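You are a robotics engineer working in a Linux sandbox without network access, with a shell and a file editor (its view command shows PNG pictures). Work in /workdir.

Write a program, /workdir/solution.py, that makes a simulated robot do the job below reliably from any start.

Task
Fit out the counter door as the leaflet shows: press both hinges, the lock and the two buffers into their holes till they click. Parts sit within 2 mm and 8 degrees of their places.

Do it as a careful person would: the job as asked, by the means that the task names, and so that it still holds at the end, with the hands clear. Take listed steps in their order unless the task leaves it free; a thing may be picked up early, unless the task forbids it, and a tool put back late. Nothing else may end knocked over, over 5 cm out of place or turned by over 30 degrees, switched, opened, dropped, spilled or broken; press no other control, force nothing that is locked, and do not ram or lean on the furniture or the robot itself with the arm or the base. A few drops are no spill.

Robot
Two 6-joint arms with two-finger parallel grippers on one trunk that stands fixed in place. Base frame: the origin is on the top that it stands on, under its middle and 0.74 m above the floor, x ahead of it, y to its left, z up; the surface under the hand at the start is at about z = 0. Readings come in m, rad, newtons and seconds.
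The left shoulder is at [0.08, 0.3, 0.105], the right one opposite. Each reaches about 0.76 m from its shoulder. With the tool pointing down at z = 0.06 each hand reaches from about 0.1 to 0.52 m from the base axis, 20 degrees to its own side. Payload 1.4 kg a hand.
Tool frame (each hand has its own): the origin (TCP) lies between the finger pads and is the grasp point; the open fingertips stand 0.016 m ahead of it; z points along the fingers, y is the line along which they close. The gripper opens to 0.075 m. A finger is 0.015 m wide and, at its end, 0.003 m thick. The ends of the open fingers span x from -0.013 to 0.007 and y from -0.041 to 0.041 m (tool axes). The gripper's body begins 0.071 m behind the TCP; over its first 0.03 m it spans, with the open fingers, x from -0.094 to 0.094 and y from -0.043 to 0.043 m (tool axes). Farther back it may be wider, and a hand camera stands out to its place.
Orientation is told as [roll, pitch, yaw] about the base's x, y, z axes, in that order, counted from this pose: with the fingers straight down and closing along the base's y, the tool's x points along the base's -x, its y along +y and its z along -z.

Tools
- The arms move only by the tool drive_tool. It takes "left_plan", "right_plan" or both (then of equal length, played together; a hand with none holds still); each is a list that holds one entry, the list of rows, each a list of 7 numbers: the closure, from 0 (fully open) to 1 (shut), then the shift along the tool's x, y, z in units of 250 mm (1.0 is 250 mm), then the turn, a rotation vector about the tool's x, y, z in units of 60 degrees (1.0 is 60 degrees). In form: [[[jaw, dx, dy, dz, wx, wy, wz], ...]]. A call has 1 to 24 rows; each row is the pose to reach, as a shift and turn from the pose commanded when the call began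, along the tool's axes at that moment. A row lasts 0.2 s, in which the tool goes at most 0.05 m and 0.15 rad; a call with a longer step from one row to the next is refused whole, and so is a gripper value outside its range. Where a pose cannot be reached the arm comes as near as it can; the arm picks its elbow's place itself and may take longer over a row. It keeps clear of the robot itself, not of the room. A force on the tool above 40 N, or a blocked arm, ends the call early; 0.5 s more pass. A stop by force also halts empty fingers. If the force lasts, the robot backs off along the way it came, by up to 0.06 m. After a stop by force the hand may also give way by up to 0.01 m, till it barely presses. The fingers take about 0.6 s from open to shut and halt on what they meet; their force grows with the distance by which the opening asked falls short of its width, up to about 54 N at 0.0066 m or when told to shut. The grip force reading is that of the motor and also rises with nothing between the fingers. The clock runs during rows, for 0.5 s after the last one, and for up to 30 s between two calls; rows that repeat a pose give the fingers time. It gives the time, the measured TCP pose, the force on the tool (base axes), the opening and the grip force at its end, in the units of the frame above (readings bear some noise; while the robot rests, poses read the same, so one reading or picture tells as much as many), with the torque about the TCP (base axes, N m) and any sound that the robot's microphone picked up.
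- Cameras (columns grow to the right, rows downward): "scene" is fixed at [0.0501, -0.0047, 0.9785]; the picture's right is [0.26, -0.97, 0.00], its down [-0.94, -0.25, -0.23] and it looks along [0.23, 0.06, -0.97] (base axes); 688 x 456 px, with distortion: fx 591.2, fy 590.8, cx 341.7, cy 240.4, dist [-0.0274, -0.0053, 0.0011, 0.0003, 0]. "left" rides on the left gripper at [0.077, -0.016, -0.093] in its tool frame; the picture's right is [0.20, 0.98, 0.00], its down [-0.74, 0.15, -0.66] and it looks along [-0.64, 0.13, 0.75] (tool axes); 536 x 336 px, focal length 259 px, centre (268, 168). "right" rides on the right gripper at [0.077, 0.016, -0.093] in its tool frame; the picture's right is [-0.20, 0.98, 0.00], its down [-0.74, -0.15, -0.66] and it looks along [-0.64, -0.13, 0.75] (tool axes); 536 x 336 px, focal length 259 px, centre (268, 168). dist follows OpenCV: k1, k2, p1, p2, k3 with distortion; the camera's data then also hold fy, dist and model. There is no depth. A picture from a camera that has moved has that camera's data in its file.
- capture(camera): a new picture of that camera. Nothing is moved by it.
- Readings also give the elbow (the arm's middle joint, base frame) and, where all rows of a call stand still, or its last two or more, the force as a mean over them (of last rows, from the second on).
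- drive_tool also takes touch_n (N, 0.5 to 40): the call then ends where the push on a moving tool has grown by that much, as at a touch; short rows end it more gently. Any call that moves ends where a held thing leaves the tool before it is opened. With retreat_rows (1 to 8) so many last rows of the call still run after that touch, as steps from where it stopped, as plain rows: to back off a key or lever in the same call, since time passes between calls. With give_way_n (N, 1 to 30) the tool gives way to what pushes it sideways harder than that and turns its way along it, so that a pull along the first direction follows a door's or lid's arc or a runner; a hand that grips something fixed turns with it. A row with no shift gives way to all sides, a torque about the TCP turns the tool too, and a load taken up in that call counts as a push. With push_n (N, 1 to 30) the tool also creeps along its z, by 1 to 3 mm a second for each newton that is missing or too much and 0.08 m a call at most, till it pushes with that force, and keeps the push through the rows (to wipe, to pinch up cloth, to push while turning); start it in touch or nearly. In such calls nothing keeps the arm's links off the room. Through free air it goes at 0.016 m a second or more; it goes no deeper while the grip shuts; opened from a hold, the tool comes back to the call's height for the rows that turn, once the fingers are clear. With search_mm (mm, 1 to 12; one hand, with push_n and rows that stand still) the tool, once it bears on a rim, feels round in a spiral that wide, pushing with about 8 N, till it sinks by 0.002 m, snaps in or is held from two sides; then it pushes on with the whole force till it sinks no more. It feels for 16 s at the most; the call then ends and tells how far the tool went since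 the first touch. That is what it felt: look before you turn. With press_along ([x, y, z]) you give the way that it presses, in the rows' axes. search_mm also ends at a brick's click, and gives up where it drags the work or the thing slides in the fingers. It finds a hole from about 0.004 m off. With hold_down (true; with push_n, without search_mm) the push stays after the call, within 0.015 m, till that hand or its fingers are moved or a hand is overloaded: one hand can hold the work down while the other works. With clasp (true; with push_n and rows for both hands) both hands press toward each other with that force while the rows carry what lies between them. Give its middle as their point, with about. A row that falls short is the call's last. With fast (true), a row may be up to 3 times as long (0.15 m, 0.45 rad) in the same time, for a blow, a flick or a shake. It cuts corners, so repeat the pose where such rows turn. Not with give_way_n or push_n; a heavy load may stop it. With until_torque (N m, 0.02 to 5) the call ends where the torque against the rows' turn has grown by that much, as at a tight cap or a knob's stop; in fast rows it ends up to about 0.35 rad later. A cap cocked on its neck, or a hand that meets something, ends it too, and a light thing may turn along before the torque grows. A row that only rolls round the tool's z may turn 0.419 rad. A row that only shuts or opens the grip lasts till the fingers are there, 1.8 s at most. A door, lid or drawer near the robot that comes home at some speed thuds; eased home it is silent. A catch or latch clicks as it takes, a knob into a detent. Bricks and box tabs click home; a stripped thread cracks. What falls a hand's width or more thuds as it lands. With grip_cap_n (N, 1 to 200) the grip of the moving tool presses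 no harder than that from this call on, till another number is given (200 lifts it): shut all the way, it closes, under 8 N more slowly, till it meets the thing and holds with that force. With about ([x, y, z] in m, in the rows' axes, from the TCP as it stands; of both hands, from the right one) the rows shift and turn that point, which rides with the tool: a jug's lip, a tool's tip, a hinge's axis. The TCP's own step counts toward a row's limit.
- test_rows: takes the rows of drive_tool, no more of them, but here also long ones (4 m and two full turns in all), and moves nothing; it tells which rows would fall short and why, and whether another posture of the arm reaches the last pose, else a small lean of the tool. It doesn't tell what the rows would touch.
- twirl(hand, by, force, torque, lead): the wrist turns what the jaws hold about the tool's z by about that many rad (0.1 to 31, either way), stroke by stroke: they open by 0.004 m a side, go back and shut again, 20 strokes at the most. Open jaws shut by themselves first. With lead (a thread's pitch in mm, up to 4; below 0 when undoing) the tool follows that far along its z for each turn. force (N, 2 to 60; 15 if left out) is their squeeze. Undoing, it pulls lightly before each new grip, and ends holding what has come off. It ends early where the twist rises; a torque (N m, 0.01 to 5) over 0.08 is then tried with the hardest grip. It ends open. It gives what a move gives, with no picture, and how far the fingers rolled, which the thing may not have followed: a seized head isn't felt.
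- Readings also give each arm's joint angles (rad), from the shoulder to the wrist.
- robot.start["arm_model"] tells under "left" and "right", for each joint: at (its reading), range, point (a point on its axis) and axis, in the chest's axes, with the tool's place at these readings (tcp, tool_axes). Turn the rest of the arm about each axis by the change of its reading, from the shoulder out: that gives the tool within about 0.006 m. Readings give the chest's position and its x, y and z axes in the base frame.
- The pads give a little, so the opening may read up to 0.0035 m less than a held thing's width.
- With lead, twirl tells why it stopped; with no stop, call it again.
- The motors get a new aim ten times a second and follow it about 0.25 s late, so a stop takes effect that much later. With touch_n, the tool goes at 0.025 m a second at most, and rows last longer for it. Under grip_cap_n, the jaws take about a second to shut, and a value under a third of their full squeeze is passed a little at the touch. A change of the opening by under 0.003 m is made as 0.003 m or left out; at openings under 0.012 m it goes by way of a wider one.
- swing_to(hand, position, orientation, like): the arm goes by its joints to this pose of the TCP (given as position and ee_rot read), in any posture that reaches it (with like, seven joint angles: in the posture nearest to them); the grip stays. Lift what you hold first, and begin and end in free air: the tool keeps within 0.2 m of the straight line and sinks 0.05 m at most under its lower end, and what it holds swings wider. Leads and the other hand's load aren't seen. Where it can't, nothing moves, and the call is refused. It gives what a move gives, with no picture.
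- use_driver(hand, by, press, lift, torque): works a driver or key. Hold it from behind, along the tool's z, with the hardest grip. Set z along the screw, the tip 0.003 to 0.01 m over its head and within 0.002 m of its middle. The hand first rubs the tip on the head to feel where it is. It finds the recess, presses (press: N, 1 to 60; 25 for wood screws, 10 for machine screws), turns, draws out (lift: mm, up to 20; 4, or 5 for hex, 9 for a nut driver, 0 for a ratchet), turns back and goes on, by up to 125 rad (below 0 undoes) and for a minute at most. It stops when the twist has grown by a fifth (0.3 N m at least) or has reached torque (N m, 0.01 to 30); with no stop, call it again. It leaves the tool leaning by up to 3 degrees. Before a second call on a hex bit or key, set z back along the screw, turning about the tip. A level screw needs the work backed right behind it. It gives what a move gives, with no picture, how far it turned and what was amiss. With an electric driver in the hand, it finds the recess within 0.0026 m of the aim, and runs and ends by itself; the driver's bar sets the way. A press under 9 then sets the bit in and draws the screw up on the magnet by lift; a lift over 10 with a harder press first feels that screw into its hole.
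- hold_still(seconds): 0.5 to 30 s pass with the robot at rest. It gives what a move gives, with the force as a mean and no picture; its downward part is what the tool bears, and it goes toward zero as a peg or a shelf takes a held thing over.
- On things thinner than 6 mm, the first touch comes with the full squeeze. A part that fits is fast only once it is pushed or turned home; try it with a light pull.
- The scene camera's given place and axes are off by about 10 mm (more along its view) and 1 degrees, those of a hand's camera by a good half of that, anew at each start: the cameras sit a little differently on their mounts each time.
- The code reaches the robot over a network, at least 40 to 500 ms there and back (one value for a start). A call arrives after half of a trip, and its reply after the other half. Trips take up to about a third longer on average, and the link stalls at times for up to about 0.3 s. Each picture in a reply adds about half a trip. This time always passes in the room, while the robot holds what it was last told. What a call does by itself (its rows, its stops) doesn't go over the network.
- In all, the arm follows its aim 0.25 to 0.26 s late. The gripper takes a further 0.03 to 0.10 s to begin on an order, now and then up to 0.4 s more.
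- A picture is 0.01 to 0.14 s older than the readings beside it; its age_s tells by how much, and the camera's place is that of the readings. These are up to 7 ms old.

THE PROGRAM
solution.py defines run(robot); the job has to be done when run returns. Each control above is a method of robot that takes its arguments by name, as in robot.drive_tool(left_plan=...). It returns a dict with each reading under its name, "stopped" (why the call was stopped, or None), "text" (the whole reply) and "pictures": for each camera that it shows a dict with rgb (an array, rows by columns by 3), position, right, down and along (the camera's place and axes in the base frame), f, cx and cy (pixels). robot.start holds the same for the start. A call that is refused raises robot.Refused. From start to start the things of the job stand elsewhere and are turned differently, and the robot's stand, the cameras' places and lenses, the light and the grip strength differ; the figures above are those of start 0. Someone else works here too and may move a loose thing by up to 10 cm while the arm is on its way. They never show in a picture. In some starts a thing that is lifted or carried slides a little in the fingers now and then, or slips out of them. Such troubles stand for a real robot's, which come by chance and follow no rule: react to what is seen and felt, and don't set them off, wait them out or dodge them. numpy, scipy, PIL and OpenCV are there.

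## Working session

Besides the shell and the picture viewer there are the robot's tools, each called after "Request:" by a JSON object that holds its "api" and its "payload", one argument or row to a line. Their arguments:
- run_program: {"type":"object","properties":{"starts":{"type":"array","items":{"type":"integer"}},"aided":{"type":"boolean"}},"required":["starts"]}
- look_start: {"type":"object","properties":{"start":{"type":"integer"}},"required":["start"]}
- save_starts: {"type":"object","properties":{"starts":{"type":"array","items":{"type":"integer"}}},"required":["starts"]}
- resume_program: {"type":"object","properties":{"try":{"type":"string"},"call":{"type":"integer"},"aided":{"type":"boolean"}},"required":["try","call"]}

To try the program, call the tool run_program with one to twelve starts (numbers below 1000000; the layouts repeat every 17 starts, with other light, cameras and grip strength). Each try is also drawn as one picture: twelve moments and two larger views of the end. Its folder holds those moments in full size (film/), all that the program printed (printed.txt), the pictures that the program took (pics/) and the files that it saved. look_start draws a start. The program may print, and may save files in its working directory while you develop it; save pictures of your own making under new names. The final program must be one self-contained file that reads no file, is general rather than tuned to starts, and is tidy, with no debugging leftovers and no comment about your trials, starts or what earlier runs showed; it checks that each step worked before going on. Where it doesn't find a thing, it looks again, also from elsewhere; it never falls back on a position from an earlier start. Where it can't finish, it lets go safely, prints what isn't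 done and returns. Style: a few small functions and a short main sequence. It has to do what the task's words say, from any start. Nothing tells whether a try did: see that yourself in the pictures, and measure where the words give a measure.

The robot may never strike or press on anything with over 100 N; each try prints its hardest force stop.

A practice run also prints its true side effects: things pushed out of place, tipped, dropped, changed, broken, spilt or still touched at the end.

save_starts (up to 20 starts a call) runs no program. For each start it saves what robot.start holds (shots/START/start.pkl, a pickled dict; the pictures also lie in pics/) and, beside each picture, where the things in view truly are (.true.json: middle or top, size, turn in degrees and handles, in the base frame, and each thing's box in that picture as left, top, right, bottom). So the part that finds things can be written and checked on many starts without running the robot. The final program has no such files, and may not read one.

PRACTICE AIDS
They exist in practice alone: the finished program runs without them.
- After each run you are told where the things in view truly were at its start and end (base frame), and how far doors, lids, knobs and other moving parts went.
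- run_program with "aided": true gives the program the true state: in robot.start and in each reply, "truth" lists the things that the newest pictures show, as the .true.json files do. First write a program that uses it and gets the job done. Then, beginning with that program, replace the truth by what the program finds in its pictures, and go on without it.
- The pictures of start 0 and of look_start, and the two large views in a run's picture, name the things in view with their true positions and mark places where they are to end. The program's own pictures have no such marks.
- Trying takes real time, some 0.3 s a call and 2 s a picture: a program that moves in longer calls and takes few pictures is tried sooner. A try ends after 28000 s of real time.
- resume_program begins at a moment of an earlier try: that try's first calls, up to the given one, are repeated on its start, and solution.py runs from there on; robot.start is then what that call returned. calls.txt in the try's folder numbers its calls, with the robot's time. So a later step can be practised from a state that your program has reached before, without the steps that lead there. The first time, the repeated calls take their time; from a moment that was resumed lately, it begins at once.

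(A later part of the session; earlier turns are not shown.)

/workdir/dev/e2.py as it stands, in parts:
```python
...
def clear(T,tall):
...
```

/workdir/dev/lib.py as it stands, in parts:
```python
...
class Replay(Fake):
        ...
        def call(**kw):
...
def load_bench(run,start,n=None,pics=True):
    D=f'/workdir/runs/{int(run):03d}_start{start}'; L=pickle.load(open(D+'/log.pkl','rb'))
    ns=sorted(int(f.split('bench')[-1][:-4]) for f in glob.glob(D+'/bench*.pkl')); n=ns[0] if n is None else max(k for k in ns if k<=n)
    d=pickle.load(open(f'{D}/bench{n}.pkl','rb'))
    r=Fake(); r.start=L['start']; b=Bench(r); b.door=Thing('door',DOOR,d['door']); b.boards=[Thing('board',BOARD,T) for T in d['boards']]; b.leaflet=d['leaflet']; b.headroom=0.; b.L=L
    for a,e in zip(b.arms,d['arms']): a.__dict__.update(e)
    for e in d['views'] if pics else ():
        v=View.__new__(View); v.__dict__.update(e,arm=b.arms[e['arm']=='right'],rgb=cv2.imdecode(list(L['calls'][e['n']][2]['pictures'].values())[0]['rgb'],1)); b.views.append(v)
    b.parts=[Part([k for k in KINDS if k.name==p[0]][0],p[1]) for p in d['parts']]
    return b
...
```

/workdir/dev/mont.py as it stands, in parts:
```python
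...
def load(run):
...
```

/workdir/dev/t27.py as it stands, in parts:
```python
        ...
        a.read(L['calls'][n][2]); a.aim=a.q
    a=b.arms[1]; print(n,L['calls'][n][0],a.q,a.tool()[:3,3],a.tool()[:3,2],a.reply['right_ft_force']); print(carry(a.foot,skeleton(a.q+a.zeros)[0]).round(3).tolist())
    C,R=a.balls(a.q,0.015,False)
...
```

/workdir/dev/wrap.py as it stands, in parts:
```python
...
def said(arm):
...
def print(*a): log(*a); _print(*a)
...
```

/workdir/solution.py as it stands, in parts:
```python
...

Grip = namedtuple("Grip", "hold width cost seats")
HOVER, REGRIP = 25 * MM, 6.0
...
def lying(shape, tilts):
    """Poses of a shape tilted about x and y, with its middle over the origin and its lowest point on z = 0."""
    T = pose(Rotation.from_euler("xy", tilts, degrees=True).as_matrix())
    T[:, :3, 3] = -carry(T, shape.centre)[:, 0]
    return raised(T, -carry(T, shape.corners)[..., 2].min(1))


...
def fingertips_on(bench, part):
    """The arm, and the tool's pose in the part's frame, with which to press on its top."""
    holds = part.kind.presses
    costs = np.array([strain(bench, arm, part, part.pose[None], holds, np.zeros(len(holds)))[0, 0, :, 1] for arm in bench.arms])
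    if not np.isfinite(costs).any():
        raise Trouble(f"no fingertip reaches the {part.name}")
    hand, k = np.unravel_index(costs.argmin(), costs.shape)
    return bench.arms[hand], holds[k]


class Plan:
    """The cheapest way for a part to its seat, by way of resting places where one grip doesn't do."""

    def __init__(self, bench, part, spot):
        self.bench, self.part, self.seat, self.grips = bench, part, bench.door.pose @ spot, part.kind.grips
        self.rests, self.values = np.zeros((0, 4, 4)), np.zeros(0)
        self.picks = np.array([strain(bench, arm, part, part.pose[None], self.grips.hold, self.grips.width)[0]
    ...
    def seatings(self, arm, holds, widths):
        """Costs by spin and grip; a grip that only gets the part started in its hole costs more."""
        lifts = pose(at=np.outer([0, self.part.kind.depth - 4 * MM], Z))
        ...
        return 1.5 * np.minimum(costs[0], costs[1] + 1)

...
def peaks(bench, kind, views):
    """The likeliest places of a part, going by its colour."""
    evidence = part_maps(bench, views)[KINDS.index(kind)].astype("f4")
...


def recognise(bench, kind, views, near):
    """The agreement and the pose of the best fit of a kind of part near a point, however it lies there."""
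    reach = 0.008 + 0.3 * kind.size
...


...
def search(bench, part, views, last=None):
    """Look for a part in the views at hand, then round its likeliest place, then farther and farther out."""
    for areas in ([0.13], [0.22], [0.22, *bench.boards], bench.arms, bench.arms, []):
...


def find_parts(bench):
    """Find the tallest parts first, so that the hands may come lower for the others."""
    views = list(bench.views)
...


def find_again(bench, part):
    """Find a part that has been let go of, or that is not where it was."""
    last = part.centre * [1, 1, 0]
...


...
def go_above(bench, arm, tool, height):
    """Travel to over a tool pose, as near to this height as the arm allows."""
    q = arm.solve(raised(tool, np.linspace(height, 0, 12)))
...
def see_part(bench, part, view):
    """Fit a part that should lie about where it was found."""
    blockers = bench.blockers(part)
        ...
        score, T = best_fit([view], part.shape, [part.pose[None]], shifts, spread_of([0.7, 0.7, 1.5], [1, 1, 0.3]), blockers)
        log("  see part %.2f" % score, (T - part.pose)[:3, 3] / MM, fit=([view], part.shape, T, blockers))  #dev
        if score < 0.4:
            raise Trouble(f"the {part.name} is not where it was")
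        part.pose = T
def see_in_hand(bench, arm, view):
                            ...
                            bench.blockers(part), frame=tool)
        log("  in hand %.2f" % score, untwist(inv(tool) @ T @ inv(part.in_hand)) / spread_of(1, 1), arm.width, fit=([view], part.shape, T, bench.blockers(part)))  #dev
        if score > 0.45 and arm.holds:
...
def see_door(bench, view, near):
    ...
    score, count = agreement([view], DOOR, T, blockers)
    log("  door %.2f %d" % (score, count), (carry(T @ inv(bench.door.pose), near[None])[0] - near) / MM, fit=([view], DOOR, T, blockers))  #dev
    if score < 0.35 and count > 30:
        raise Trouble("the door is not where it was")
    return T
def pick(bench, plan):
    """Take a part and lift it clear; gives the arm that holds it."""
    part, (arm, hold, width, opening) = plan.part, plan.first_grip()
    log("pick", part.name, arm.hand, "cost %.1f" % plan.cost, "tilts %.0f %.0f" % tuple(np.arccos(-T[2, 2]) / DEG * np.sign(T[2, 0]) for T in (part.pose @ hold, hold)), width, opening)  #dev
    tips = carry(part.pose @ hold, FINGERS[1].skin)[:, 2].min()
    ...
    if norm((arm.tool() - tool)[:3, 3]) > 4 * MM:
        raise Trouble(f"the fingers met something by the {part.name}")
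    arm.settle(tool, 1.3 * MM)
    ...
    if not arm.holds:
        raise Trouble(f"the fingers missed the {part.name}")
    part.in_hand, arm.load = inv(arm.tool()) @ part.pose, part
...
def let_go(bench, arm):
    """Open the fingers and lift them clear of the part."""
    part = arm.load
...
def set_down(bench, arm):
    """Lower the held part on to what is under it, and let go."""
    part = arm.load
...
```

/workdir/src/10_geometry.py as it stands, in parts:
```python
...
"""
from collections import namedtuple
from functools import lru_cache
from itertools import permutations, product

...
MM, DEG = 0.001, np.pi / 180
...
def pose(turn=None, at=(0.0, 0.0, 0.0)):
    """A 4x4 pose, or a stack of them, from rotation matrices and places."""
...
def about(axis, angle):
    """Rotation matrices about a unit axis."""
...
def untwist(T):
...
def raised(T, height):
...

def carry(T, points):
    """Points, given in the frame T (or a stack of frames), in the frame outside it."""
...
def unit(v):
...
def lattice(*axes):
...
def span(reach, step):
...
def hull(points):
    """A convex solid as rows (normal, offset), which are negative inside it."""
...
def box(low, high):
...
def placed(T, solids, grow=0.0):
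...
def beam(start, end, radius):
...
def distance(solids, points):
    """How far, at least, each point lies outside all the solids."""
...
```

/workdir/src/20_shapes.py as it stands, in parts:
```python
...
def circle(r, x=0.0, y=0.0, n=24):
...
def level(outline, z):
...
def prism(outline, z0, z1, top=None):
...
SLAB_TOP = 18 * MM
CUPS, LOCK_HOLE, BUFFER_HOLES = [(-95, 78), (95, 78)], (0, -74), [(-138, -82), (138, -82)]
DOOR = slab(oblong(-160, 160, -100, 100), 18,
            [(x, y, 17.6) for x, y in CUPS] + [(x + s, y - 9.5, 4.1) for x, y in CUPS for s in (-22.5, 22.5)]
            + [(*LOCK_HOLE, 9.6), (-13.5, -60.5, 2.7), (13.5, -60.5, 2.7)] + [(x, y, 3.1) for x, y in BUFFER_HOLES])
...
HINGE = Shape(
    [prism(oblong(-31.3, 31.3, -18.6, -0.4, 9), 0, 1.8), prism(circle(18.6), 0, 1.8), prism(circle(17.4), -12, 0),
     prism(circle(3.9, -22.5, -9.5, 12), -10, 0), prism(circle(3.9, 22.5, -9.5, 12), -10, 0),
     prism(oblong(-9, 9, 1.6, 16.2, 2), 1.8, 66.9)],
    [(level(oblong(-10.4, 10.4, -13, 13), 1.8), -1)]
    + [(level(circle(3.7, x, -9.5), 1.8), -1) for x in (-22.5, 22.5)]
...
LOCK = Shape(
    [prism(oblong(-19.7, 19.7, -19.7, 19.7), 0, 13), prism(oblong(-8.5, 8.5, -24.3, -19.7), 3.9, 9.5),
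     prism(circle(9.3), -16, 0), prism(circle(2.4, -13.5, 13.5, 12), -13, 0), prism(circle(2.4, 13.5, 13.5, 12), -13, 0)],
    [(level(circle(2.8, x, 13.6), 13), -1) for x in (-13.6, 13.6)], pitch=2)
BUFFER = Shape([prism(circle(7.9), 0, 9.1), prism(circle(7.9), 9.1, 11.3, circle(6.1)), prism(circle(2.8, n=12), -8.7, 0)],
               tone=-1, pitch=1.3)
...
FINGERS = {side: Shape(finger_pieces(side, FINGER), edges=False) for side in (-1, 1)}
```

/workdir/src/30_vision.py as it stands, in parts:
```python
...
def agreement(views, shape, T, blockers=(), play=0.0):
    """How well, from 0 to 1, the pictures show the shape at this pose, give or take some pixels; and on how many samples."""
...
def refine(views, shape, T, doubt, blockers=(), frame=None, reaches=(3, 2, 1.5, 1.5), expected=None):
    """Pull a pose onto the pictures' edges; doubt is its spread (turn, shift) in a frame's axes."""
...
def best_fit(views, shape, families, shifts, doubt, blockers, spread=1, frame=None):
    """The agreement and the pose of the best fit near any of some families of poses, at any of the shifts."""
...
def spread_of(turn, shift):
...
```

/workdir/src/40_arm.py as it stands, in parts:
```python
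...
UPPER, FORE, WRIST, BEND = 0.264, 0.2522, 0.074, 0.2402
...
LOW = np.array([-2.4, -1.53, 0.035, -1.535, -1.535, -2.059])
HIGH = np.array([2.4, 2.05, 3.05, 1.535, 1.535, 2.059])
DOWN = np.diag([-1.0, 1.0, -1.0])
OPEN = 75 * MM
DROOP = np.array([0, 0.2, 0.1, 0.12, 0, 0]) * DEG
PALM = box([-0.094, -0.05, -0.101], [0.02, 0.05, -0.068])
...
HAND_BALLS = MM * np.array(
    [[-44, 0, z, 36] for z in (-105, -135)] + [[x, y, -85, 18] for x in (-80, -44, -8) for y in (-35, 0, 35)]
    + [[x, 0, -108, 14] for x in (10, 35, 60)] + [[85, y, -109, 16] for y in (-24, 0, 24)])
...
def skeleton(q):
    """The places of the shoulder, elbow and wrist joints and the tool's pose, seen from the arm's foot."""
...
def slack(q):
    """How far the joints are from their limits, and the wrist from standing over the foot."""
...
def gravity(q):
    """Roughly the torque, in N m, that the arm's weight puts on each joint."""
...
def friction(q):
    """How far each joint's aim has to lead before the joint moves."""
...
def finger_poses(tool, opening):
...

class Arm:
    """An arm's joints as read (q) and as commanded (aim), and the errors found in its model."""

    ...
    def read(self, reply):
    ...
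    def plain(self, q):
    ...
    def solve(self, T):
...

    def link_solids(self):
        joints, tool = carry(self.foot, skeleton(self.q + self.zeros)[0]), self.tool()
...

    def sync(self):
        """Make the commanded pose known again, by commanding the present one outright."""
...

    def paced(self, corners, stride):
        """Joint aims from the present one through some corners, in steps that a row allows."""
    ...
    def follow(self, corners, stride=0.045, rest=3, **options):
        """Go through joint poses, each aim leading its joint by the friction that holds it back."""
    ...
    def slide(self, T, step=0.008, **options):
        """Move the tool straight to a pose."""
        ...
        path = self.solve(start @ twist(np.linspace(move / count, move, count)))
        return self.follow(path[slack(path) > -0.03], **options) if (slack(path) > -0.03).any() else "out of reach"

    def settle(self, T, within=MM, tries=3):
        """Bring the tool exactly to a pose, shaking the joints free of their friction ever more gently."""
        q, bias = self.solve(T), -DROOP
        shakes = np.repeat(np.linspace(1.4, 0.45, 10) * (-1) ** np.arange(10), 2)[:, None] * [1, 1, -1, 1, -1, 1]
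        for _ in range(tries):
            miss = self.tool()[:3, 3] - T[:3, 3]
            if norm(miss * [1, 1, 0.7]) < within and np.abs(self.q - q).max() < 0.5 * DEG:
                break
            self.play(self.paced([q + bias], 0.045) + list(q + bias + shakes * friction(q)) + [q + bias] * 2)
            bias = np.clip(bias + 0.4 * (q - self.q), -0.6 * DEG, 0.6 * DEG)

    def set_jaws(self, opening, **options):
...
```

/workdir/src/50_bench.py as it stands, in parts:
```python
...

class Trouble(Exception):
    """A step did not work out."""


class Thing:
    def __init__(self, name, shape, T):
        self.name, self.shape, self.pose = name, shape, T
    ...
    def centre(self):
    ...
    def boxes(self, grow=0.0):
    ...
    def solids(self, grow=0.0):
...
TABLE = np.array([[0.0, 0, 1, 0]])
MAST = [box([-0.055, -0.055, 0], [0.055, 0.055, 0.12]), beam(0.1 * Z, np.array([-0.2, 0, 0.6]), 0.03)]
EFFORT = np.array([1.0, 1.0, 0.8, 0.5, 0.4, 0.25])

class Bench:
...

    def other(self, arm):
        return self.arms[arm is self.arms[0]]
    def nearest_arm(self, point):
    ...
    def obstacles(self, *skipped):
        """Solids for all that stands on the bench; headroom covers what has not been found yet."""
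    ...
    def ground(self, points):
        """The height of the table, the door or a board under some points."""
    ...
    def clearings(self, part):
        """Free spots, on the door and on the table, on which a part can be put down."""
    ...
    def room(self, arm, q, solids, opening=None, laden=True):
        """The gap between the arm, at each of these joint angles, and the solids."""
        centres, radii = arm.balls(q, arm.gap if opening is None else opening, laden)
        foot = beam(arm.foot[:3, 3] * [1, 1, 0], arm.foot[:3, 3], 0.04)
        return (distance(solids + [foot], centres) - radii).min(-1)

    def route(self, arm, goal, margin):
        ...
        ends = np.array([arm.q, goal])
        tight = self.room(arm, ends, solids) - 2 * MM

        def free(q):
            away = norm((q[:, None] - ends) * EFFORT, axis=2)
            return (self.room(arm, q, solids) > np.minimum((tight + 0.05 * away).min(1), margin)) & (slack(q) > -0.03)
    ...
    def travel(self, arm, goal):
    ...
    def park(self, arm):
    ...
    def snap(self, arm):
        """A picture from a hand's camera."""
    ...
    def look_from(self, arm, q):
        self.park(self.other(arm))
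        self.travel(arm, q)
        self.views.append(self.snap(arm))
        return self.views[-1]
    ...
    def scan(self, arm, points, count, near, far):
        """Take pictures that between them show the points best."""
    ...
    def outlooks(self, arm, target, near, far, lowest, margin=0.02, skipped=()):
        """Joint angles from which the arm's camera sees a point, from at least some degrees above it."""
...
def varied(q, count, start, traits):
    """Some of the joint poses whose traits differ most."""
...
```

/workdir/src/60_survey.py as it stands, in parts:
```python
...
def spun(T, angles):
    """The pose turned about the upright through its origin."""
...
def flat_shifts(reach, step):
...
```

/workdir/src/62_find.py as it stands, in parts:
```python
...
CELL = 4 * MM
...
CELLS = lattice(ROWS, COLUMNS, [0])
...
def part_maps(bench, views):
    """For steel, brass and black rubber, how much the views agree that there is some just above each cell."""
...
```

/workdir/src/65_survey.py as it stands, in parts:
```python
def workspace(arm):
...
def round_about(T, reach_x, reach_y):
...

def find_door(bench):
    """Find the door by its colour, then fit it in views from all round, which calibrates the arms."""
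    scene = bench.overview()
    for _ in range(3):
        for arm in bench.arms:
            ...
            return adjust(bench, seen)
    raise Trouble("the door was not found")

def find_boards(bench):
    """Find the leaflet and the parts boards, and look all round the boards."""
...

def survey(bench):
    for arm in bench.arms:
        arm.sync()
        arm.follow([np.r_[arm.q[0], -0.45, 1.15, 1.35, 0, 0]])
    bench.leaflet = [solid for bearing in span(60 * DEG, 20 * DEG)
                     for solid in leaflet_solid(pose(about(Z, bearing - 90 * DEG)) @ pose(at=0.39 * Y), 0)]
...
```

```bash
cd /workdir; python - <<'E'
def sub(f,a,b):
    s=open(f).read(); assert s.count(a)==1,(f,a,s.count(a)); open(f,'w').write(s.replace(a,b))
def cut(f,a,b,new):
    s=open(f).read(); i=s.index(a); j=s.index(b,i) if b else len(s); open(f,'w').write(s[:i]+new+s[j:])
f='src/10_geometry.py'
sub(f,"from collections import namedtuple\n","from collections import namedtuple\nfrom contextlib import suppress\n")
f='src/40_arm.py'
cut(f,"    def sync(self):","    def paced(",'''    def call(self, tool, **arguments):
        """Use one of the robot's tools; gives the reason if it fell short."""
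        try:
            self.read(getattr(self.robot, tool)(**arguments))
        except self.robot.Refused:
            return "a move was refused"
        return self.reply["stopped"] or ("out of reach" in self.reply["text"] and "a pose was out of reach")

    def sync(self):
        """Make the commanded pose known again, by commanding the present one outright."""
        self.aim = np.clip(self.q, LOW + 0.01, HIGH - 0.01)
        T = self.plain(self.aim)
        angles = Rotation.from_matrix(T[:3, :3] @ DOWN).as_euler("xyz")
        self.call("swing_to", hand=self.hand, position=T[:3, 3].tolist(), orientation=angles.tolist(),
                  like=list(self.reply[self.hand + "_joint angles"]))

    def play(self, aims, **options):
        """Drive through joint aims, a row for each; gives the reason if it fell short."""
        for first in range(0, len(aims), 24):
            chunk = np.clip(aims[first:first + 24], LOW, HIGH)
            moves = untwist(inv(self.plain(self.aim)) @ self.plain(chunk))
            rows = [[1 - self.opening / OPEN, *(m[3:] / 0.25).tolist(), *(m[:3] / (60 * DEG)).tolist()] for m in moves]
            stopped = self.call("drive_tool", **{self.hand + "_plan": [rows]}, **options)
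            self.aim = chunk[-1]
            if stopped or "push_n" in options:
                self.sync()
                return stopped
        return None

''')
sub(f,'''        return self.follow(path[slack(path) > -0.03], **options) if (slack(path) > -0.03).any() else "out of reach"''','''        path = path[slack(path) > -0.03]
        return self.follow(path, **options) if len(path) else None''')
sub(f,'''        q, bias = self.solve(T), -DROOP
''','''        q, bias = self.solve(T), -DROOP
        if slack(q) < -0.03 or np.abs(q - self.q).max() > 0.6:
            raise Trouble("a pose was out of reach")
''')
sub(f,'''            miss = self.tool()[:3, 3] - T[:3, 3]
            if norm(miss * [1, 1, 0.7]) < within and np.abs(self.q - q).max() < 0.5 * DEG:
                break
            self.play(self.paced([q + bias], 0.045) + list(q + bias + shakes * friction(q)) + [q + bias] * 2)
''','''            miss = self.tool()[:3, 3] - T[:3, 3]
            if norm(miss * [1, 1, 0.7]) < within and np.abs(self.q - q).max() < 0.5 * DEG:
                break
            if self.play(self.paced([q + bias], 0.045) + list(q + bias + shakes * friction(q)) + [q + bias] * 2):
                break
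''')
sub(f,'''class Arm:
''','''class Trouble(Exception):
    """A step did not work out."""


class Arm:
''')
sub(f,'''    def link_solids(self):''','''    def own_room(self, q):
        """The gap between the hand and the arm's own upper link."""
        joints, tool = skeleton(q)
        elbow, hand = joints[..., 1:2, :] - joints[..., :1, :], carry(tool, HAND_BALLS[:, :3]) - joints[..., :1, :]
        nearest = np.clip((hand * elbow).sum(-1, keepdims=True) / UPPER ** 2, 0, 1) * elbow
        return (norm(hand - nearest, axis=-1) - HAND_BALLS[:, 3]).min(-1) - 0.032

    def link_solids(self):''')
f='src/50_bench.py'
cut(f,"class Trouble","class Thing",'''class Lost(Exception):
    """A thing is not to be found, so the whole bench has to be looked over again."""


''')
sub(f,"np.array([-0.2, 0, 0.6]), 0.03)]\n","np.array([-0.2, 0, 0.6]), 0.04)]\nFOOT = hull(np.vstack(prism(circle(64, n=12), -105, 25)))\n")
sub(f,'''        foot = beam(arm.foot[:3, 3] * [1, 1, 0], arm.foot[:3, 3], 0.04)
        return (distance(solids + [foot], centres) - radii).min(-1)''','''        return np.minimum((distance(solids + placed(arm.plain_foot, [FOOT]), centres) - radii).min(-1), arm.own_room(q))''')
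sub(f,'''        tight = self.room(arm, ends, solids) - 2 * MM
''','''        tight = self.room(arm, ends, solids) - 2 * MM
        if tight[1] < -6 * MM:
            return None
''')
sub(f,'''        self.park(self.other(arm))
        self.travel(arm, q)
        self.views.append''','''        with suppress(Trouble):
            self.park(self.other(arm))
            self.travel(arm, q)
        self.views.append''')
sub('src/65_survey.py','raise Trouble("the door was not found")','raise Lost("the door was not found")')
E
cat > src/70_plan.py <<'E'
# ---------------------------------------------------------------- choosing grips and resting places

Grip = namedtuple("Grip", "hold width cost seats")
HOVER, REGRIP, SPARES = 25 * MM, 6.0, np.array([14, 6]) * MM


def grips(point, width, headings, pad, tilts=span(135, 15), skews=(0,), cost=0.0):
    """Tool poses in a part's frame that put a spot (x, z) of the pads on a point of the part."""
    turns = [(about(Z, heading * DEG) @ DOWN @ about(Y, tilt * DEG) @ about(Z, skew * DEG), skew == 0)
             for heading, tilt, skew in product(headings, tilts, skews)]
    return [Grip(pose(turn, MM * (point - turn @ [pad[0], 0, pad[1]])), width * MM, cost, square)
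            for turn, square in turns]


def lying(shape, tilts):
    """Poses of a shape tilted about x and y, with its middle over the origin and its lowest point on z = 0."""
    T = pose(Rotation.from_euler("xy", tilts, degrees=True).as_matrix())
    T[:, :3, 3] = -carry(T, shape.centre)[:, 0]
    return raised(T, -carry(T, shape.corners)[..., 2].min(1))


class Kind:
    """A kind of part: its holes in the door, the ways it can be put down or lean, and where fingers fit on it."""

    def __init__(self, name, shape, holes, rests, leans, holds, presses, headroom, faintest, spins=1):
        self.name, self.shape, self.depth = name, shape, -shape.corners[:, 2].min()
        self.size = np.ptp(shape.corners, axis=0).max()
        self.spots = pose(at=level(np.array(holes), 0))
        self.spins = pose(about(Z, np.arange(spins) * 2 * np.pi / spins))
        self.rests, self.postures = lying(shape, rests), lying(shape, rests + leans)
        self.grips = Grip(*map(np.array, zip(*filter(self.leaves_free, holds))))
        self.presses = Grip(*map(np.array, zip(*presses)))
        self.headroom, self.faintest = headroom, faintest

    def leaves_free(self, grip):
        fingers = finger_poses(grip.hold, grip.width + 3 * MM)
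        hand = [s for finger, T in fingers for s in placed(T, finger.solids)] + placed(grip.hold, [PALM], 5 * MM)
        tips = np.vstack([carry(T, finger.skin) for finger, T in fingers])
        return min(distance(hand, self.shape.skin).min(), distance(self.shape.solids, tips).min()) > 0.5 * MM


TIPS, SQUARE = (-1, 13.3), (0, 90, 180, 270)
KINDS = [
    Kind("hinge", HINGE, CUPS, [(0, 0), (107, 0), (-92, 0)],
         [(x, 0) for x in (76, 91, 122, -76, -107)] + [(-92, y) for y in (-45, -30, -15, 15, 30, 45)],
         grips([0, 8.9, 42], 18, SQUARE, (-2, 2)) + grips([0, 8.9, 55], 18, SQUARE, (-2, 2), cost=0.3)
         + grips([0, 8.9, 48], 18, SQUARE, (0, 7), cost=1.0),
         grips([0, -7, 1.8], 34, (90, 270), TIPS, span(20, 10))
         + grips([0, 8.9, 66.9], 0, range(0, 360, 30), TIPS, span(20, 10), cost=3.0),
         headroom=0.1, faintest=0.12),
    Kind("lock", LOCK, [LOCK_HOLE], [(0, 0), (180, 0), (-90, 0)],
         [(x, 0) for x in (25, -25, 53, -50, -73, 90)] + [(0, y) for y in (25, -25, 50, -50, 73, -73, 90, -90)]
         + [(31, 27), (31, -27), (15, 45), (15, -45)],
         grips([0, 0, 7], 39.4, (90, 270), (-1, 8)) + grips([0, 0, 9], 39.4, (90, 270), (0, 8), cost=0.5)
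         + grips([0, -2, 7], 44, (0, 180), (-1, 8), cost=4.0),
         grips([0, 2, 13], 0, range(0, 360, 30), TIPS, span(20, 10)),
         headroom=0.04, faintest=0.2),
    Kind("buffer", BUFFER, BUFFER_HOLES, [(90, 0)], [(x, 0) for x in (40, 60, 110, 129, 150, 180)],
         grips([0, 0, 6], 15.8, (0,), (-1, 8), span(30, 15))
         + grips([0, 0, 6], 15.8, (0,), (1, 8.7), (35, 39, 45, 60), cost=1.0)
         + grips([0, 0, 6], 15.8, (0,), (-2, 10), (-39, -45, -52, -60))
         + grips([0, 0, 5], 15.8, (0,), (-2, 6.5), (-105, -90, -75, 75, 90, 105))
         + grips([0, 0, 1], 15.8, (0,), (-2, 10), (120, 128, 135))
         + grips([0, 0, 1], 15.8, (0,), (0.5, 9.3), (-135, -142))
         + grips([0, 0, 2], 22, (0,), (-1, 7), (-90, 90), (-60, -30, 30, 60, 90), cost=2.0),
         grips([0, 0, 11.3], 0, range(0, 360, 30), TIPS, span(20, 10)),
         headroom=0.005, faintest=0.25, spins=24)]


def strain(bench, arm, part, places, holds, openings):
    """What it costs the arm to hold the part, by place, spin, grip and each of the grip's openings."""
    places = places[:, None] @ part.kind.spins
    up = np.einsum("psi,gij->psgj", places[..., 2, :3], holds[:, :3, :3])
    costs = np.full(up.shape[:3] + openings.shape[1:], np.inf)
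    place, spin, grip = np.nonzero((np.abs(up[..., 1]) < 0.4) & (up[..., 2] < -0.4))
    tools = places[place, spin] @ holds[grip]
    q = arm.solve(tools)
    free = np.minimum(slack(q), slack(arm.solve(raised(tools, HOVER))) + 0.03)
    place, spin, grip, tools, q, free = (column[free > 0.06] for column in (place, spin, grip, tools, q, free))
    for k in range(openings.shape[1] if len(q) else 0):
        gap = bench.room(arm, q, bench.obstacles(part), openings[grip, k], False)
        cost = (1.5 * k + 2 * MM / np.maximum(gap, 2 * MM) + 0.1 / free + 0.1 * gravity(q)[:, 1]
                + 4 * (1 + tools[:, 2, 2]) + 20 * tools[:, 2, 1] ** 2)
        costs[place, spin, grip, k] = np.where(gap > 0.5 * MM, cost, np.inf)
    return costs


def fingertips_on(bench, part):
    """The arm, the tool's pose in the part's frame and the opening with which to press on the part."""
    holds, widths, extra, _ = part.kind.presses
    costs = np.array([strain(bench, arm, part, part.pose[None], holds, widths[:, None])[0, 0, :, 0] for arm in bench.arms])
    costs += extra + bench.dice.uniform(0, 2 * part.presses, costs.shape)
    if not np.isfinite(costs).any():
        raise Trouble(f"no fingertip reaches the {part.name}")
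    hand, k = np.unravel_index(costs.argmin(), costs.shape)
    return bench.arms[hand], holds[k], widths[k]


class Plan:
    """The cheapest way for a part to its seat, by way of resting places where one grip doesn't do."""

    def __init__(self, bench, part, spot):
        self.bench, self.part, self.seat, self.grips = bench, part, bench.door.pose @ spot, part.kind.grips
        holds, openings = self.grips.hold, self.grips.width[:, None] + SPARES
        self.rests = self.values = None
        self.picks = np.array([strain(bench, arm, part, part.pose[None], holds, openings)[0] for arm in bench.arms])
        self.picks += self.grips.cost[:, None] + bench.dice.uniform(0, part.failures, (2, 1, len(holds), 1))
        self.onward = np.array([self.seatings(arm, holds, openings[:, 1:]).min(0) for arm in bench.arms])
        self.onward[:, ~self.grips.seats] = np.inf
        if self.cost > 2 * REGRIP:
            self.add_rests()

    @property
    def totals(self):
        return self.picks + self.onward[:, None, :, None]

    @property
    def cost(self):
        return self.totals.min()

    def seatings(self, arm, holds, openings):
        """Costs by spin and grip; a grip that only gets the part started in its hole costs more."""
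        seats = raised(self.seat, np.array([0, self.part.kind.depth - 4 * MM]))
        costs = strain(self.bench, arm, self.part, seats, holds, openings)[..., 0]
        return 1.5 * np.minimum(costs[0], costs[1] + 1)

    def add_rests(self):
        bench, kind = self.bench, self.part.kind
        yaws = pose(about(Z, np.arange(18) * 20 * DEG), bench.clearings(self.part)[:, None] + MM * Z)
        self.rests = (yaws[:, :, None] @ kind.rests).reshape(-1, 4, 4)
        holding = np.array([strain(bench, arm, self.part, self.rests, self.grips.hold, self.grips.width[:, None] + SPARES[0])
                            for arm in bench.arms]).min((2, 4))
        for _ in range(3):
            self.values = (holding + self.grips.cost + self.onward[:, None]).min((0, 2)) + REGRIP
            self.onward = np.minimum(self.onward, (holding + self.values[:, None]).min(1))

    def first_grip(self):
        """The arm, the tool's pose in the part's frame and the opening to come with."""
        if not np.isfinite(self.cost):
            raise Trouble(f"no grip reaches the {self.part.name}")
        hand, spin, k, narrow = np.unravel_index(self.totals.argmin(), self.totals.shape)
        self.hold, self.square = self.part.kind.spins[spin] @ self.grips.hold[k], self.grips.seats[k]
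        return self.bench.arms[hand], self.hold, self.grips.width[k] + SPARES[narrow]

    def present_grip(self, arm):
        """The grip as planned, unless the part has slid or turned far in the fingers."""
        off = np.abs(untwist(self.hold @ self.part.in_hand)) > spread_of(8, 5)
        return (inv(self.part.in_hand) if off.any() else self.hold)[None], np.array([[arm.width + SPARES[1]]])

    def seat_for(self, arm):
        """The pose in which the arm can seat the part that it holds, or None."""
        costs = self.seatings(arm, *self.present_grip(arm))[:, 0]
        return self.seat @ self.part.kind.spins[costs.argmin()] if self.square and np.isfinite(costs).any() else None

    def rest_for(self, arm):
        """The pose in which the arm had best put down the part that it holds."""
        if self.rests is None:
            self.add_rests()
        costs = strain(self.bench, arm, self.part, self.rests, *self.present_grip(arm))[:, :, 0, 0] + self.values[:, None]
        if not np.isfinite(costs).any():
            raise Trouble(f"there is no good place for the {self.part.name}")
        rest, spin = np.unravel_index(costs.argmin(), costs.shape)
        return self.rests[rest] @ self.part.kind.spins[spin]
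E
cat dev/t12.py; cat dev/t22.py | head -30
```

```text
from lib import *
exec(open('e6.py').read())
print([len(k.grips.hold) for k in KINDS])
for st in (0, 1, 2, 3, 4, 7, 8, 9, 11, 12, 15, 21):
    b=pickle.load(open(f'/tmp/b10_{st}.pkl','rb')); from_truth(b,b.truth); truth_parts(b,b.truth); b.headroom=0
    for a in b.arms: a.set_errors(a.errors*0)
    for p in b.parts:
        out=[]; t=time.time()
        for s in p.kind.seats:
            P=Plan(b,p,b.door.pose@s)
            if np.isfinite(P.cost):
                arm,hold,w,o=P.first_grip(); tool=p.pose@hold; out.append('%.1f %s tilt %.0f/%.0f o%.0f'%(P.cost,arm.hand,np.arccos(-tool[2,2])/DEG*np.sign(tool[2,0]),np.arccos(-hold[2,2])/DEG*np.sign(hold[2,0]),o/MM))
            else: out.append('inf %s %s'%(np.isfinite(P.picks).any(),np.isfinite(P.onward).any()))
        print(st,p.name,out,round(time.time()-t,1))
from lib import *
ims=[]; rng=np.random.default_rng(0)
ki=int(sys.argv[1]); kind=KINDS[ki]; key=('conce','brass','buffer')[ki]
for st in (0, 1, 2, 3, 4, 7, 8, 9, 11, 12, 15, 21):
    b=pickle.load(open(f'/tmp/b10_{st}.pkl','rb')); tr=b.truth; b.parts=[]
    M=part_maps(b,b.views[:22])[ki].astype('f4'); s=kind.size/CELL
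    E=(cv2.GaussianBlur(M,(0,0),s*0.2)-cv2.GaussianBlur(M,(0,0),s*0.8)).ravel()
    for t in tr:
        if key not in t['name']: continue
        c=np.array(t['centre']); cell=(E*(norm(CELLS[:,:2]-c[:2],axis=1)<0.015+kind.size/2)).argmax(); near=CELLS[cell]+[0,0,b.ground(CELLS[cell][None])[0]+0.01]
        V=sorted([v for v in b.views[:22 if ki==0 else 99] if v.sees(near[None],b.blockers(),20)[0]],key=lambda v:norm(v.eye-near))[:3]
        t0=time.time(); sc,T=recognise(b,kind,V,near,b.blockers()); cc=carry(T,kind.shape.centre)[0]
        print(st,'E %.2f'%E[cell],(near-c)[:2]/MM,'score %.2f'%sc,(cc-c)/MM,'tilt %.0f/%.0f yaw %.0f/%.0f'%(np.arccos(T[2,2])/DEG,t['tilt'],np.arctan2(T[1,0],T[0,0])/DEG,t['yaw']),np.array([norm(v.eye-c) for v in V]),'%.1fs'%(time.time()-t0))
        h=(45,45,25)[ki]
        ims+=[text(draw(v,[(kind.shape,T,b.blockers())],180/h/2,cc,h),'%d %.2f'%(st,sc)) for v in V[:2]]
montage(ims,8,'../v/m.png')
```

```bash
cd /workdir; cat > src/75_parts.py <<'E'
# ---------------------------------------------------------------- finding the parts

FEET = [box([0, y - 0.11, -1], [0.12, y + 0.11, 1]) for y in (-0.3, 0.3)]


class Part(Thing):
    """A part, with its pose in the tool's frame as gripped and as last seen, and the spot of the door that it went to."""

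    def __init__(self, kind):
        super().__init__(kind.name, kind.shape, None)
        self.kind, self.grasp, self.in_hand, self.spot = kind, None, None, None
        self.home, self.failures = False, 0


def peaks(bench, kind, views):
    """The likeliest places of a part, going by its colour."""
    evidence = part_maps(bench, views)[KINDS.index(kind)].astype("f4")
    fine, wide = (cv2.GaussianBlur(evidence, (0, 0), share * kind.size / CELL).ravel() for share in (0.2, 0.8))
    points = CELLS + np.outer(bench.ground(CELLS) + 3 * MM, Z)
    taken = MAST + FEET + bench.leaflet + [solid for part in bench.parts for solid in part.boxes(4 * MM)]
    evidence = (fine - wide) * (distance(taken, points) > 0)
    for part in bench.kin(kind):
        evidence *= norm(points[:, :2] - part.centre[:2], axis=1) > 0.5 * kind.size
    found = []
    while len(found) < 4 and evidence.max() > kind.faintest:
        found.append(points[evidence.argmax()] + 7 * MM * Z)
        log("  peak", kind.name, found[-1], round(evidence.max(), 2))  #dev
        evidence *= norm(points - found[-1], axis=1) > 0.01 + 0.6 * kind.size
    return found


def recognise(bench, kind, views, near):
    """The agreement and the pose of the best fit of a kind of part near a point, however it lies there."""
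    reach = 0.008 + 0.3 * kind.size
    around = near * [1, 1, 0] + flat_shifts(reach + 0.01, 5 * MM) + SLAB_TOP / 2 * Z
    postures = [raised(kind.postures, ground) for ground in np.unique(bench.ground(around))]
    holes = [solid for seat in bench.door.pose @ kind.spots for solid in placed(seat, [box([0, 0, -1], [0, 0, 0])], 5 * MM)]
    if distance(holes + [solid for board in bench.boards for solid in board.boxes()], around).min() < 0:
        postures.append(raised(lying(kind.shape, [(0, 0)]), SLAB_TOP - kind.depth + np.array([0, 4 * MM])))
    yaws = pose(about(Z, np.arange(0, 2 * np.pi, min(0.009 / kind.size, 15 * DEG))), near * [1, 1, 0])
    score, T = best_fit(views, kind.shape, yaws @ np.concatenate(postures)[:, None], flat_shifts(reach, reach / 10),
                        spread_of([4, 4, 8], [4, 4, 1]), bench.blockers(), 2)
    if T[2, 2] > np.cos(3.5 * DEG):
        T = refine(views, kind.shape, righted(T), spread_of([0.1, 0.1, 3], [3, 3, 1]), bench.blockers())
    return score, T


def close_views(bench, near):
    """Pictures of a point from close by, and from three sides."""
    arm, q = bench.nearest_arm(near), np.zeros((0, 6))
    with suppress(Trouble):
        bench.park(bench.other(arm))
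    for closest in (0.13, 0.17, 0.21, 0.25, 0.3):
        if len(q) < 30:
            q = np.vstack([q, bench.outlooks(arm, near, closest, closest + 0.04, 45)])
    eyes = (arm.tool(q, q) @ arm.mount)[:, :3, 3]
    return [bench.look_from(arm, goal) for goal in varied(q, 3, arm.q, unit(eyes - near))]


def inspect(bench, part, near, least):
    """Look closely at a place, and say whether the part is there."""
    views = close_views(bench, near)
    score, T = recognise(bench, part.kind, views, near)
    shown = [agreement([view], part.shape, T, bench.blockers(), 2) for view in views]
    known = any(norm(carry(T, part.shape.centre) - other.centre) < 0.3 * part.kind.size for other in bench.kin(part.kind))
    log("  inspect", part.name, carry(T, part.shape.centre)[0], "tilt %.0f" % (np.arccos(T[2, 2]) / DEG), round(score, 2), np.array(shown).T.ravel(), fit=(views, part.shape, T, bench.blockers()))  #dev
    if known or score < least or any(share < 0.2 and count > 30 for share, count in shown):
        return False
    part.pose = T
    bench.parts.append(part)
    return True


def search(bench, part, views, last=None):
    """Look for a part in the views at hand, then round its likeliest place, then farther and farther out."""
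    rounds = [0.13], [0.22], [0.22, *bench.boards], bench.arms, bench.arms, []
    for areas, least in zip(rounds, np.linspace(0.48, 0.38, len(rounds))):
        for near in peaks(bench, part.kind, views):
            if inspect(bench, part, near, least):
                return
            last = near if last is None else last
        first = len(bench.views)
        for area in areas:
            if isinstance(area, Arm):
                bench.scan(area, workspace(area), 8, 0.24, 0.36)
            elif isinstance(area, Thing):
                bench.scan(bench.nearest_arm(area.centre), round_about(area.pose, 0.15, 0.18), 5, 0.22, 0.33)
            elif last is not None:
                bench.scan(bench.nearest_arm(last), round_about(pose(at=last), area, area), 4, 0.22, 0.33)
        views = bench.views[first:]
    raise Lost(f"a {part.name} was not found")


def find_parts(bench):
    """Find the tallest parts first, so that the hands may come lower for the others."""
    views = list(bench.views)
    for kind in KINDS:
        bench.headroom = kind.headroom
        while len(bench.kin(kind)) < len(kind.spots):
            search(bench, Part(kind), views)
    bench.headroom = 0.0


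def find_again(bench, part):
    """Find a part that has been let go of, or that is not where it was."""
    last = part.centre * [1, 1, 0]
    last[2] = bench.ground(last[None])[0] + 0.01
    bench.parts.remove(part)
    bench.headroom = part.kind.headroom
    if not inspect(bench, part, last, 0.48):
        search(bench, part, [], last)
    bench.headroom = 0.0
E
cat > src/80_handle.py <<'E'
# ---------------------------------------------------------------- taking, placing and pressing

SIGHT = pose(about(Y, -40 * DEG))


def go_above(bench, arm, tool, height):
    """Travel to over a tool pose, as near to this height as the arm allows."""
    q = arm.solve(raised(tool, np.linspace(height, 0, 12)))
    if not (slack(q) > -0.08).any():
        raise Trouble("a pose was out of reach")
    bench.park(bench.other(arm))
    bench.travel(arm, np.clip(q[np.argmax(slack(q) > -0.08)], LOW + 0.02, HIGH - 0.02))


def rise(arm, height):
    arm.slide(raised(arm.tool(), height), step=0.005)


def clearance(part, tool):
    """How far a tool has to rise for its fingertips to clear the part's top."""
    return carry(part.pose, part.shape.corners)[:, 2].max() - carry(tool, FINGERS[1].skin)[:, 2].min()


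def push(arm, force, aims, **options):
    """Press straight down with a force, while going through some joint aims."""
    here, below = arm.plain(arm.solve(raised(arm.tool(), np.array([0, -5 * MM]))))
    down = np.nan_to_num(unit((inv(here) @ below)[:3, 3])) - 0.01 * arm.tool()[2, :3]
    arm.play(aims, push_n=force, press_along=down.tolist(), **options)


def see_part(bench, part, view):
    """Fit a part that should lie about where it was found."""
    blockers = bench.blockers(part)
    if agreement([view], part.shape, part.pose, blockers)[1] > 25:
        shifts = lattice(span(5 * MM, MM), span(5 * MM, MM), [0]) @ view.camera[:3, :3].T
        score, T = best_fit([view], part.shape, [part.pose[None]], shifts, spread_of([0.2, 0.2, 1.5], [1, 1, 0.2]), blockers)
        log("  see part %.2f" % score, (T - part.pose)[:3, 3] / MM, fit=([view], part.shape, T, blockers))  #dev
        if score < 0.35:
            raise Trouble(f"the {part.name} is not where it was")
        part.pose = T


def see_in_hand(bench, arm, view):
    """Fit the held part: about as it was gripped, unless it clearly has slid along the pads or turned between them."""
    part, tool, blockers = arm.load, arm.tool(), bench.blockers(arm.load)
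    if not arm.holds:
        raise Trouble(f"the {part.name} slipped out")
    sight, turned = tool @ SIGHT, tool @ pose(about(Y, span(45 * DEG, 3 * DEG))) @ part.grasp
    score, T = best_fit([view], part.shape, [(tool @ part.grasp)[None]], np.outer(span(2 * MM, MM), sight[:3, 0]),
                        spread_of(0.2, [2, 0.5, 0.15]), blockers, frame=sight)
    slides = lattice(span(14 * MM, MM), [0], span(14 * MM, MM)) @ tool[:3, :3].T
    better, slid = best_fit([view], part.shape, [turned], slides, spread_of([0.5, 2, 0.5], [2, 0.5, 2]), blockers, frame=tool)
    log("  in hand %.2f" % score, untwist(inv(tool) @ T @ inv(part.grasp)) / spread_of(1, 1), "%.2f" % better, untwist(inv(tool) @ slid @ inv(part.grasp)) / spread_of(1, 1), arm.width, fit=([view], part.shape, slid if better > max(score + 0.15, 0.45) else T, blockers))  #dev
    if better > max(score + 0.15, 0.45):
        T, part.grasp = slid, inv(tool) @ slid
    part.pose, part.in_hand = T, inv(tool) @ T


def see_hole(bench, view, spot):
    """The pose of a hole of the door as this view has it, which takes up what is left of the arm's errors."""
    blockers, hole = [solid for part in bench.parts for solid in part.solids(MM)], bench.door.pose @ spot
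    T = refine([view], DOOR, bench.door.pose, spread_of([0.2, 0.2, 2], [4, 4, 0.7]), blockers, pose(at=hole[:3, 3]),
               (10, 7, 5, 3, 2, 1.5))
    score, count = agreement([view], DOOR, T, blockers)
    log("  door %.2f %d" % (score, count), (T @ spot - hole)[:3, 3] / MM, fit=([view], DOOR, T, blockers))  #dev
    if score < 0.35 and count > 30:
        raise Lost("the door is not where it was")
    return T @ spot


def pick(bench, plan):
    """Take a part and lift it clear; gives the arm that holds it."""
    part, (arm, hold, opening) = plan.part, plan.first_grip()
    log("pick", part.name, arm.hand, "cost %.1f" % plan.cost, "tilts %.0f %.0f" % tuple(np.arccos(-T[2, 2]) / DEG * np.sign(T[2, 0]) for T in (part.pose @ hold, hold)), "%.3f" % opening)  #dev
    arm.set_jaws(opening)
    go_above(bench, arm, part.pose @ hold, clearance(part, part.pose @ hold) + 12 * MM)
    see_part(bench, part, bench.snap(arm))
    tool = part.pose @ hold
    if arm.slide(tool, step=0.005, touch_n=8) and (arm.tool() - tool)[2, 3] > 5 * MM:
        raise Trouble(f"the fingers met something by the {part.name}")
    arm.settle(tool, 1.1 * MM)
    log("  there", untwist(inv(tool) @ arm.tool()) / spread_of(1, 1), arm.reply[arm.hand + "_ft_force"])  #dev
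    if norm((arm.tool() - tool)[:3, 3]) > 4 * MM:
        raise Trouble(f"the fingers did not get round the {part.name}")
    arm.set_jaws(0)
    if not arm.holds:
        raise Trouble(f"the fingers missed the {part.name}")
    part.grasp = part.in_hand = inv(arm.tool()) @ part.pose
    part.grasp[1, 3], arm.load = inv(hold)[1, 3], part
    arm.sync()
    rise(arm, 0.032)
    see_in_hand(bench, arm, bench.snap(arm))
    return arm


def let_go(arm):
    """Open the fingers and lift them clear of the part."""
    part, arm.load = arm.load, None
    arm.set_jaws(arm.width + 0.01)
    rise(arm, np.clip(clearance(part, arm.tool()), 0, 0.06) + 0.02)


def set_down(bench, arm):
    """Lower the held part on to what is under it, and let go."""
    part = arm.load
    if arm.holds:
        corners = carry(arm.tool() @ part.in_hand, part.shape.corners)
        arm.slide(raised(arm.tool(), min((bench.ground(corners) - corners[:, 2]).max() - MM, 0)), step=0.005, touch_n=5)
    part.pose = arm.tool() @ part.in_hand
    let_go(arm)


def lay(bench, arm, rest):
    """Put the held part down where it can be gripped better."""
    log("  lay", rest[:3, 3], "tilt %.0f" % (np.arccos(rest[2, 2]) / DEG))  #dev
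    go_above(bench, arm, rest @ inv(arm.load.in_hand), 0.02)
    see_in_hand(bench, arm, bench.snap(arm))
    set_down(bench, arm)


def look_at_fit(bench, arm, spot):
    """The pose of the hole under the held part, from a picture that shows both."""
    view = bench.snap(arm)
    see_in_hand(bench, arm, view)
    hole = see_hole(bench, view, spot)
    log("  fit", untwist(inv(hole) @ arm.load.pose) / spread_of(1, 1))  #dev
    return hole


def is_started(arm, hole):
    """Whether the held part is more than half way into its hole."""
    return (arm.tool() @ arm.load.in_hand - hole)[2, 3] < 0.62 * arm.load.kind.depth


def feel_in(arm, hole):
    """Lower the held part into its hole, feeling round for it and twisting where it lands on the rim."""
    part = arm.load
    push(arm, 5, [arm.aim] * 8)
    log("  light", untwist(inv(hole) @ arm.tool() @ part.in_hand) / spread_of(1, 1), said(arm))  #dev
    if not is_started(arm, hole):
        push(arm, 10, [arm.aim] * 4, search_mm=4)
        log("  search", untwist(inv(hole) @ arm.tool() @ part.in_hand) / spread_of(1, 1), said(arm))  #dev
    if not is_started(arm, hole) and len(part.kind.spins) == 1:
        twists = spun(arm.tool() @ part.in_hand, 5 * DEG * np.sin(np.arange(1, 21) * np.pi / 10))
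        q = arm.solve(twists @ inv(part.in_hand))
        push(arm, 8, arm.paced(q[slack(q) > 0], 0.01) + [arm.aim])
        log("  twist", untwist(inv(hole) @ arm.tool() @ part.in_hand) / spread_of(1, 1), said(arm))  #dev


def insert(bench, arm, seat):
    """Put the held part into its hole, and push it home if the fingers leave room; says whether it went in."""
    part, depth, spot = arm.load, arm.load.kind.depth, inv(bench.door.pose) @ seat
    go_above(bench, arm, seat @ inv(part.in_hand), depth + 0.018)
    for aside in np.array([0, 0, 3, -3]) * MM:
        for height in (7 * MM, 3 * MM):
            hole = look_at_fit(bench, arm, spot)
            hover = pose(at=aside * (arm.tool() @ SIGHT)[:3, 2] * [1, 1, 0] + (depth + height) * Z) @ hole
            arm.settle(hover @ inv(part.in_hand))
        feel_in(arm, hole)
        if is_started(arm, look_at_fit(bench, arm, spot)):
            if carry(inv(part.in_hand), FINGERS[1].skin)[:, 2].min() > 0:
                push(arm, 30, [arm.aim] * 16)
                log("  firm", untwist(inv(hole) @ arm.tool() @ part.in_hand) / spread_of(1, 1), said(arm))  #dev
            part.pose, part.spot = seat, spot
            let_go(arm)
            return True
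        rise(arm, 8 * MM)
    rise(arm, 0.02)
    return False


def press(bench, part):
    """Press a part that stands in its hole with the fingertips."""
    proud = max((part.pose - bench.door.pose)[2, 3], 2 * MM)
    part.pose = raised(bench.door.pose @ part.spot, proud)
    arm, hold, opening = fingertips_on(bench, part)
    arm.set_jaws(opening)
    go_above(bench, arm, part.pose @ hold, max(clearance(part, part.pose @ hold), 0) + 0.016)
    tool = raised(see_hole(bench, bench.snap(arm), part.spot), proud) @ hold
    arm.slide(raised(tool, 4 * MM), step=0.005, touch_n=8)
    arm.settle(raised(tool, 4 * MM), 1.2 * MM)
    push(arm, 30, [arm.aim] * 20)
    log("  press", arm.hand, opening, "tilt %.0f" % (np.arccos(-hold[2, 2]) / DEG), untwist(inv(tool) @ arm.tool()) / spread_of(1, 1), said(arm))  #dev
    rise(arm, clearance(part, arm.tool()) + 0.025)
E
cat > src/90_main.py <<'E'
# ---------------------------------------------------------------- the job

def spot_of(bench, part):
    """The spot of the door in whose hole the part stands, pressed home or not; else None."""
    for spot in part.kind.spots:
        off = inv(bench.door.pose @ spot) @ part.pose
        if (norm(off[:2, 3]) < 6 * MM and off[2, 3] < 0.7 * part.kind.depth and off[2, 2] > np.cos(20 * DEG)
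                and (len(part.kind.spins) > 1 or off[0, 0] > np.cos(15 * DEG))):
            return spot
    return None


def next_plan(bench, kind):
    """The cheapest first step of the cheapest way to share out the loose parts among the free holes."""
    taken = [part.spot[:3, 3] for part in bench.kin(kind) if part.spot is not None]
    free = [spot for spot in kind.spots if all(norm(spot[:3, 3] - place) > 0.01 for place in taken)]
    plans = [[Plan(bench, part, spot) for spot in free] for part in bench.kin(kind) if part.spot is None]
    shares = [[row[k] for row, k in zip(plans, order)] for order in permutations(range(len(free)), len(plans))]
    return min(min(shares, key=lambda share: sum(min(plan.cost, 99) for plan in share)), key=lambda plan: plan.cost)


def bring(bench, plan):
    """Take a part and put it into its hole, or else down where it can be gripped better."""
    arm = pick(bench, plan)
    seat = plan.seat_for(arm)
    if seat is None or not insert(bench, arm, seat):
        lay(bench, arm, plan.rest_for(arm))


def check(bench, part, clicked):
    """A part is home when it has clicked and the pictures show it in its place."""
    if clicked and part.spot is not None:
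        part.pose = bench.door.pose @ part.spot
        views = close_views(bench, part.centre)
        part.home = agreement(views, part.shape, part.pose, bench.blockers(part), 2.5)[0] > 0.35
        log("  home?", part.home, agreement(views, part.shape, part.pose, bench.blockers(part), 2.5), fit=(views, part.shape, part.pose, bench.blockers(part)))  #dev
    if not part.home:
        find_again(bench, part)
        part.spot = spot_of(bench, part)
        part.home = clicked and part.spot is not None


def back_off(bench):
    """Put down what the hands hold, and lift them clear."""
    for arm in bench.arms:
        if arm.load:
            set_down(bench, arm)
        elif arm.tool()[2, 3] < 0.12:
            arm.set_jaws(max(arm.opening, 0.03))
            rise(arm, 0.05)


def fit(bench, kind):
    """Fit all parts of a kind, step by step from wherever a part has got to."""
    for part in bench.kin(kind):
        part.spot = spot_of(bench, part)
    for _ in range(4 + 5 * len(kind.spots)):
        waiting = [part for part in bench.kin(kind) if not part.home]
        if not waiting:
            return
        standing = [part for part in waiting if part.spot is not None]
        plan = None if standing else next_plan(bench, kind)
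        part, clicks = plan.part if plan else standing[0], bench.clicks
        try:
            bring(bench, plan) if plan else press(bench, part)
        except Trouble as trouble:
            print(f"Trying again: {trouble}")
            part.failures += 1
            back_off(bench)
        check(bench, part, bench.clicks > clicks)
    raise Lost(f"a {kind.name} would not go home")


def withdraw(bench):
    back_off(bench)
    for arm in bench.arms:
        with suppress(Trouble):
            bench.park(arm)


def run(robot):
    bench = Bench(robot)
    for _ in range(4):
        try:
            survey(bench)
            find_parts(bench)
            for kind in KINDS:
                fit(bench, kind)
            break
        except (Lost, Trouble) as trouble:
            print(f"Looking afresh: {trouble}")
        finally:
            withdraw(bench)
    for kind in KINDS:
        missing = len(kind.spots) - sum(part.home for part in bench.kin(kind))
        if missing:
            print(f"Not done: {missing} {kind.name}(s) not pressed home")
E
python - <<'E'
def sub(f,a,b):
    s=open(f).read(); assert s.count(a)==1,(f,a,s.count(a)); open(f,'w').write(s.replace(a,b))
sub('src/70_plan.py','2 * part.presses','1 + 2 * part.failures')
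sub('src/10_geometry.py','def carry(','''def righted(T):
    return pose(about(Z, np.arctan2(T[1, 0], T[0, 0])), T[:3, 3])


def carry(''')
sub('src/50_bench.py','    def other(self, arm):','''    def kin(self, kind):
        return [part for part in self.parts if part.kind is kind]

    def other(self, arm):''')
sub('src/65_survey.py','''def survey(bench):
''','''def survey(bench):
    """Look the bench over from scratch; only the parts that are home in the door stay known."""
    bench.views, bench.boards, bench.headroom = [], [], KINDS[0].headroom
    bench.parts = [part for part in bench.parts if part.home]
''')
sub('src/65_survey.py','''    find_door(bench)
    find_boards(bench)''','''    find_door(bench)
    find_boards(bench)
    for part in bench.parts:
        part.pose = bench.door.pose @ part.spot''')
s=open('dev/lib.py').read()
s=s.replace("b.parts=[Part([k for k in KINDS if k.name==p[0]][0],p[1]) for p in d['parts']]","b.parts=[mkpart(*p) for p in d['parts']]")
s+='''def mkpart(name,T,home=False,spot=None):
    p=Part([k for k in KINDS if k.name==name][0]); p.pose,p.home,p.spot=T,home,spot; return p
def log(*a,fit=None): pass
'''
open('dev/lib.py','w').write(s)
E
grep -n "def truth_parts" -A14 dev/e6.py
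```

```text
1:def truth_parts(bench, things):
2-    bench.parts = []
3-    for t in things:
4-        for key, kind in zip(('concealed', 'brass', 'buffer'), KINDS):
5-            if key in t['name']:
6-                R = about(Z, t['yaw'] * DEG) @ about(X, t['tilt'] * DEG * (t['tilt'] > 10)); p = Thing(kind.name, kind.shape, pose(R, np.array(t['centre']) - R @ kind.shape.centre)); p.kind = kind; bench.parts.append(p)
7-def quick_survey(robot):
8-    bench = Bench(robot); from_truth(bench, robot.start['truth']); truth_parts(bench, robot.start['truth'])
9-    for arm in bench.arms:
10-        arm.sync(); arm.follow([np.r_[arm.q[0], -0.45, 1.15, 1.35, 0, 0]])
11-    seen = []
12-    for arm in bench.arms[::-1]:
13-        for goal in varied(bench.outlooks(arm, bench.door.pose[:3, 3], 0.22, 0.36, 45), 6, arm.q):
14-            v = bench.look_from(arm, goal)
15-            score, T = register(v, bench.door, 0.04)
```

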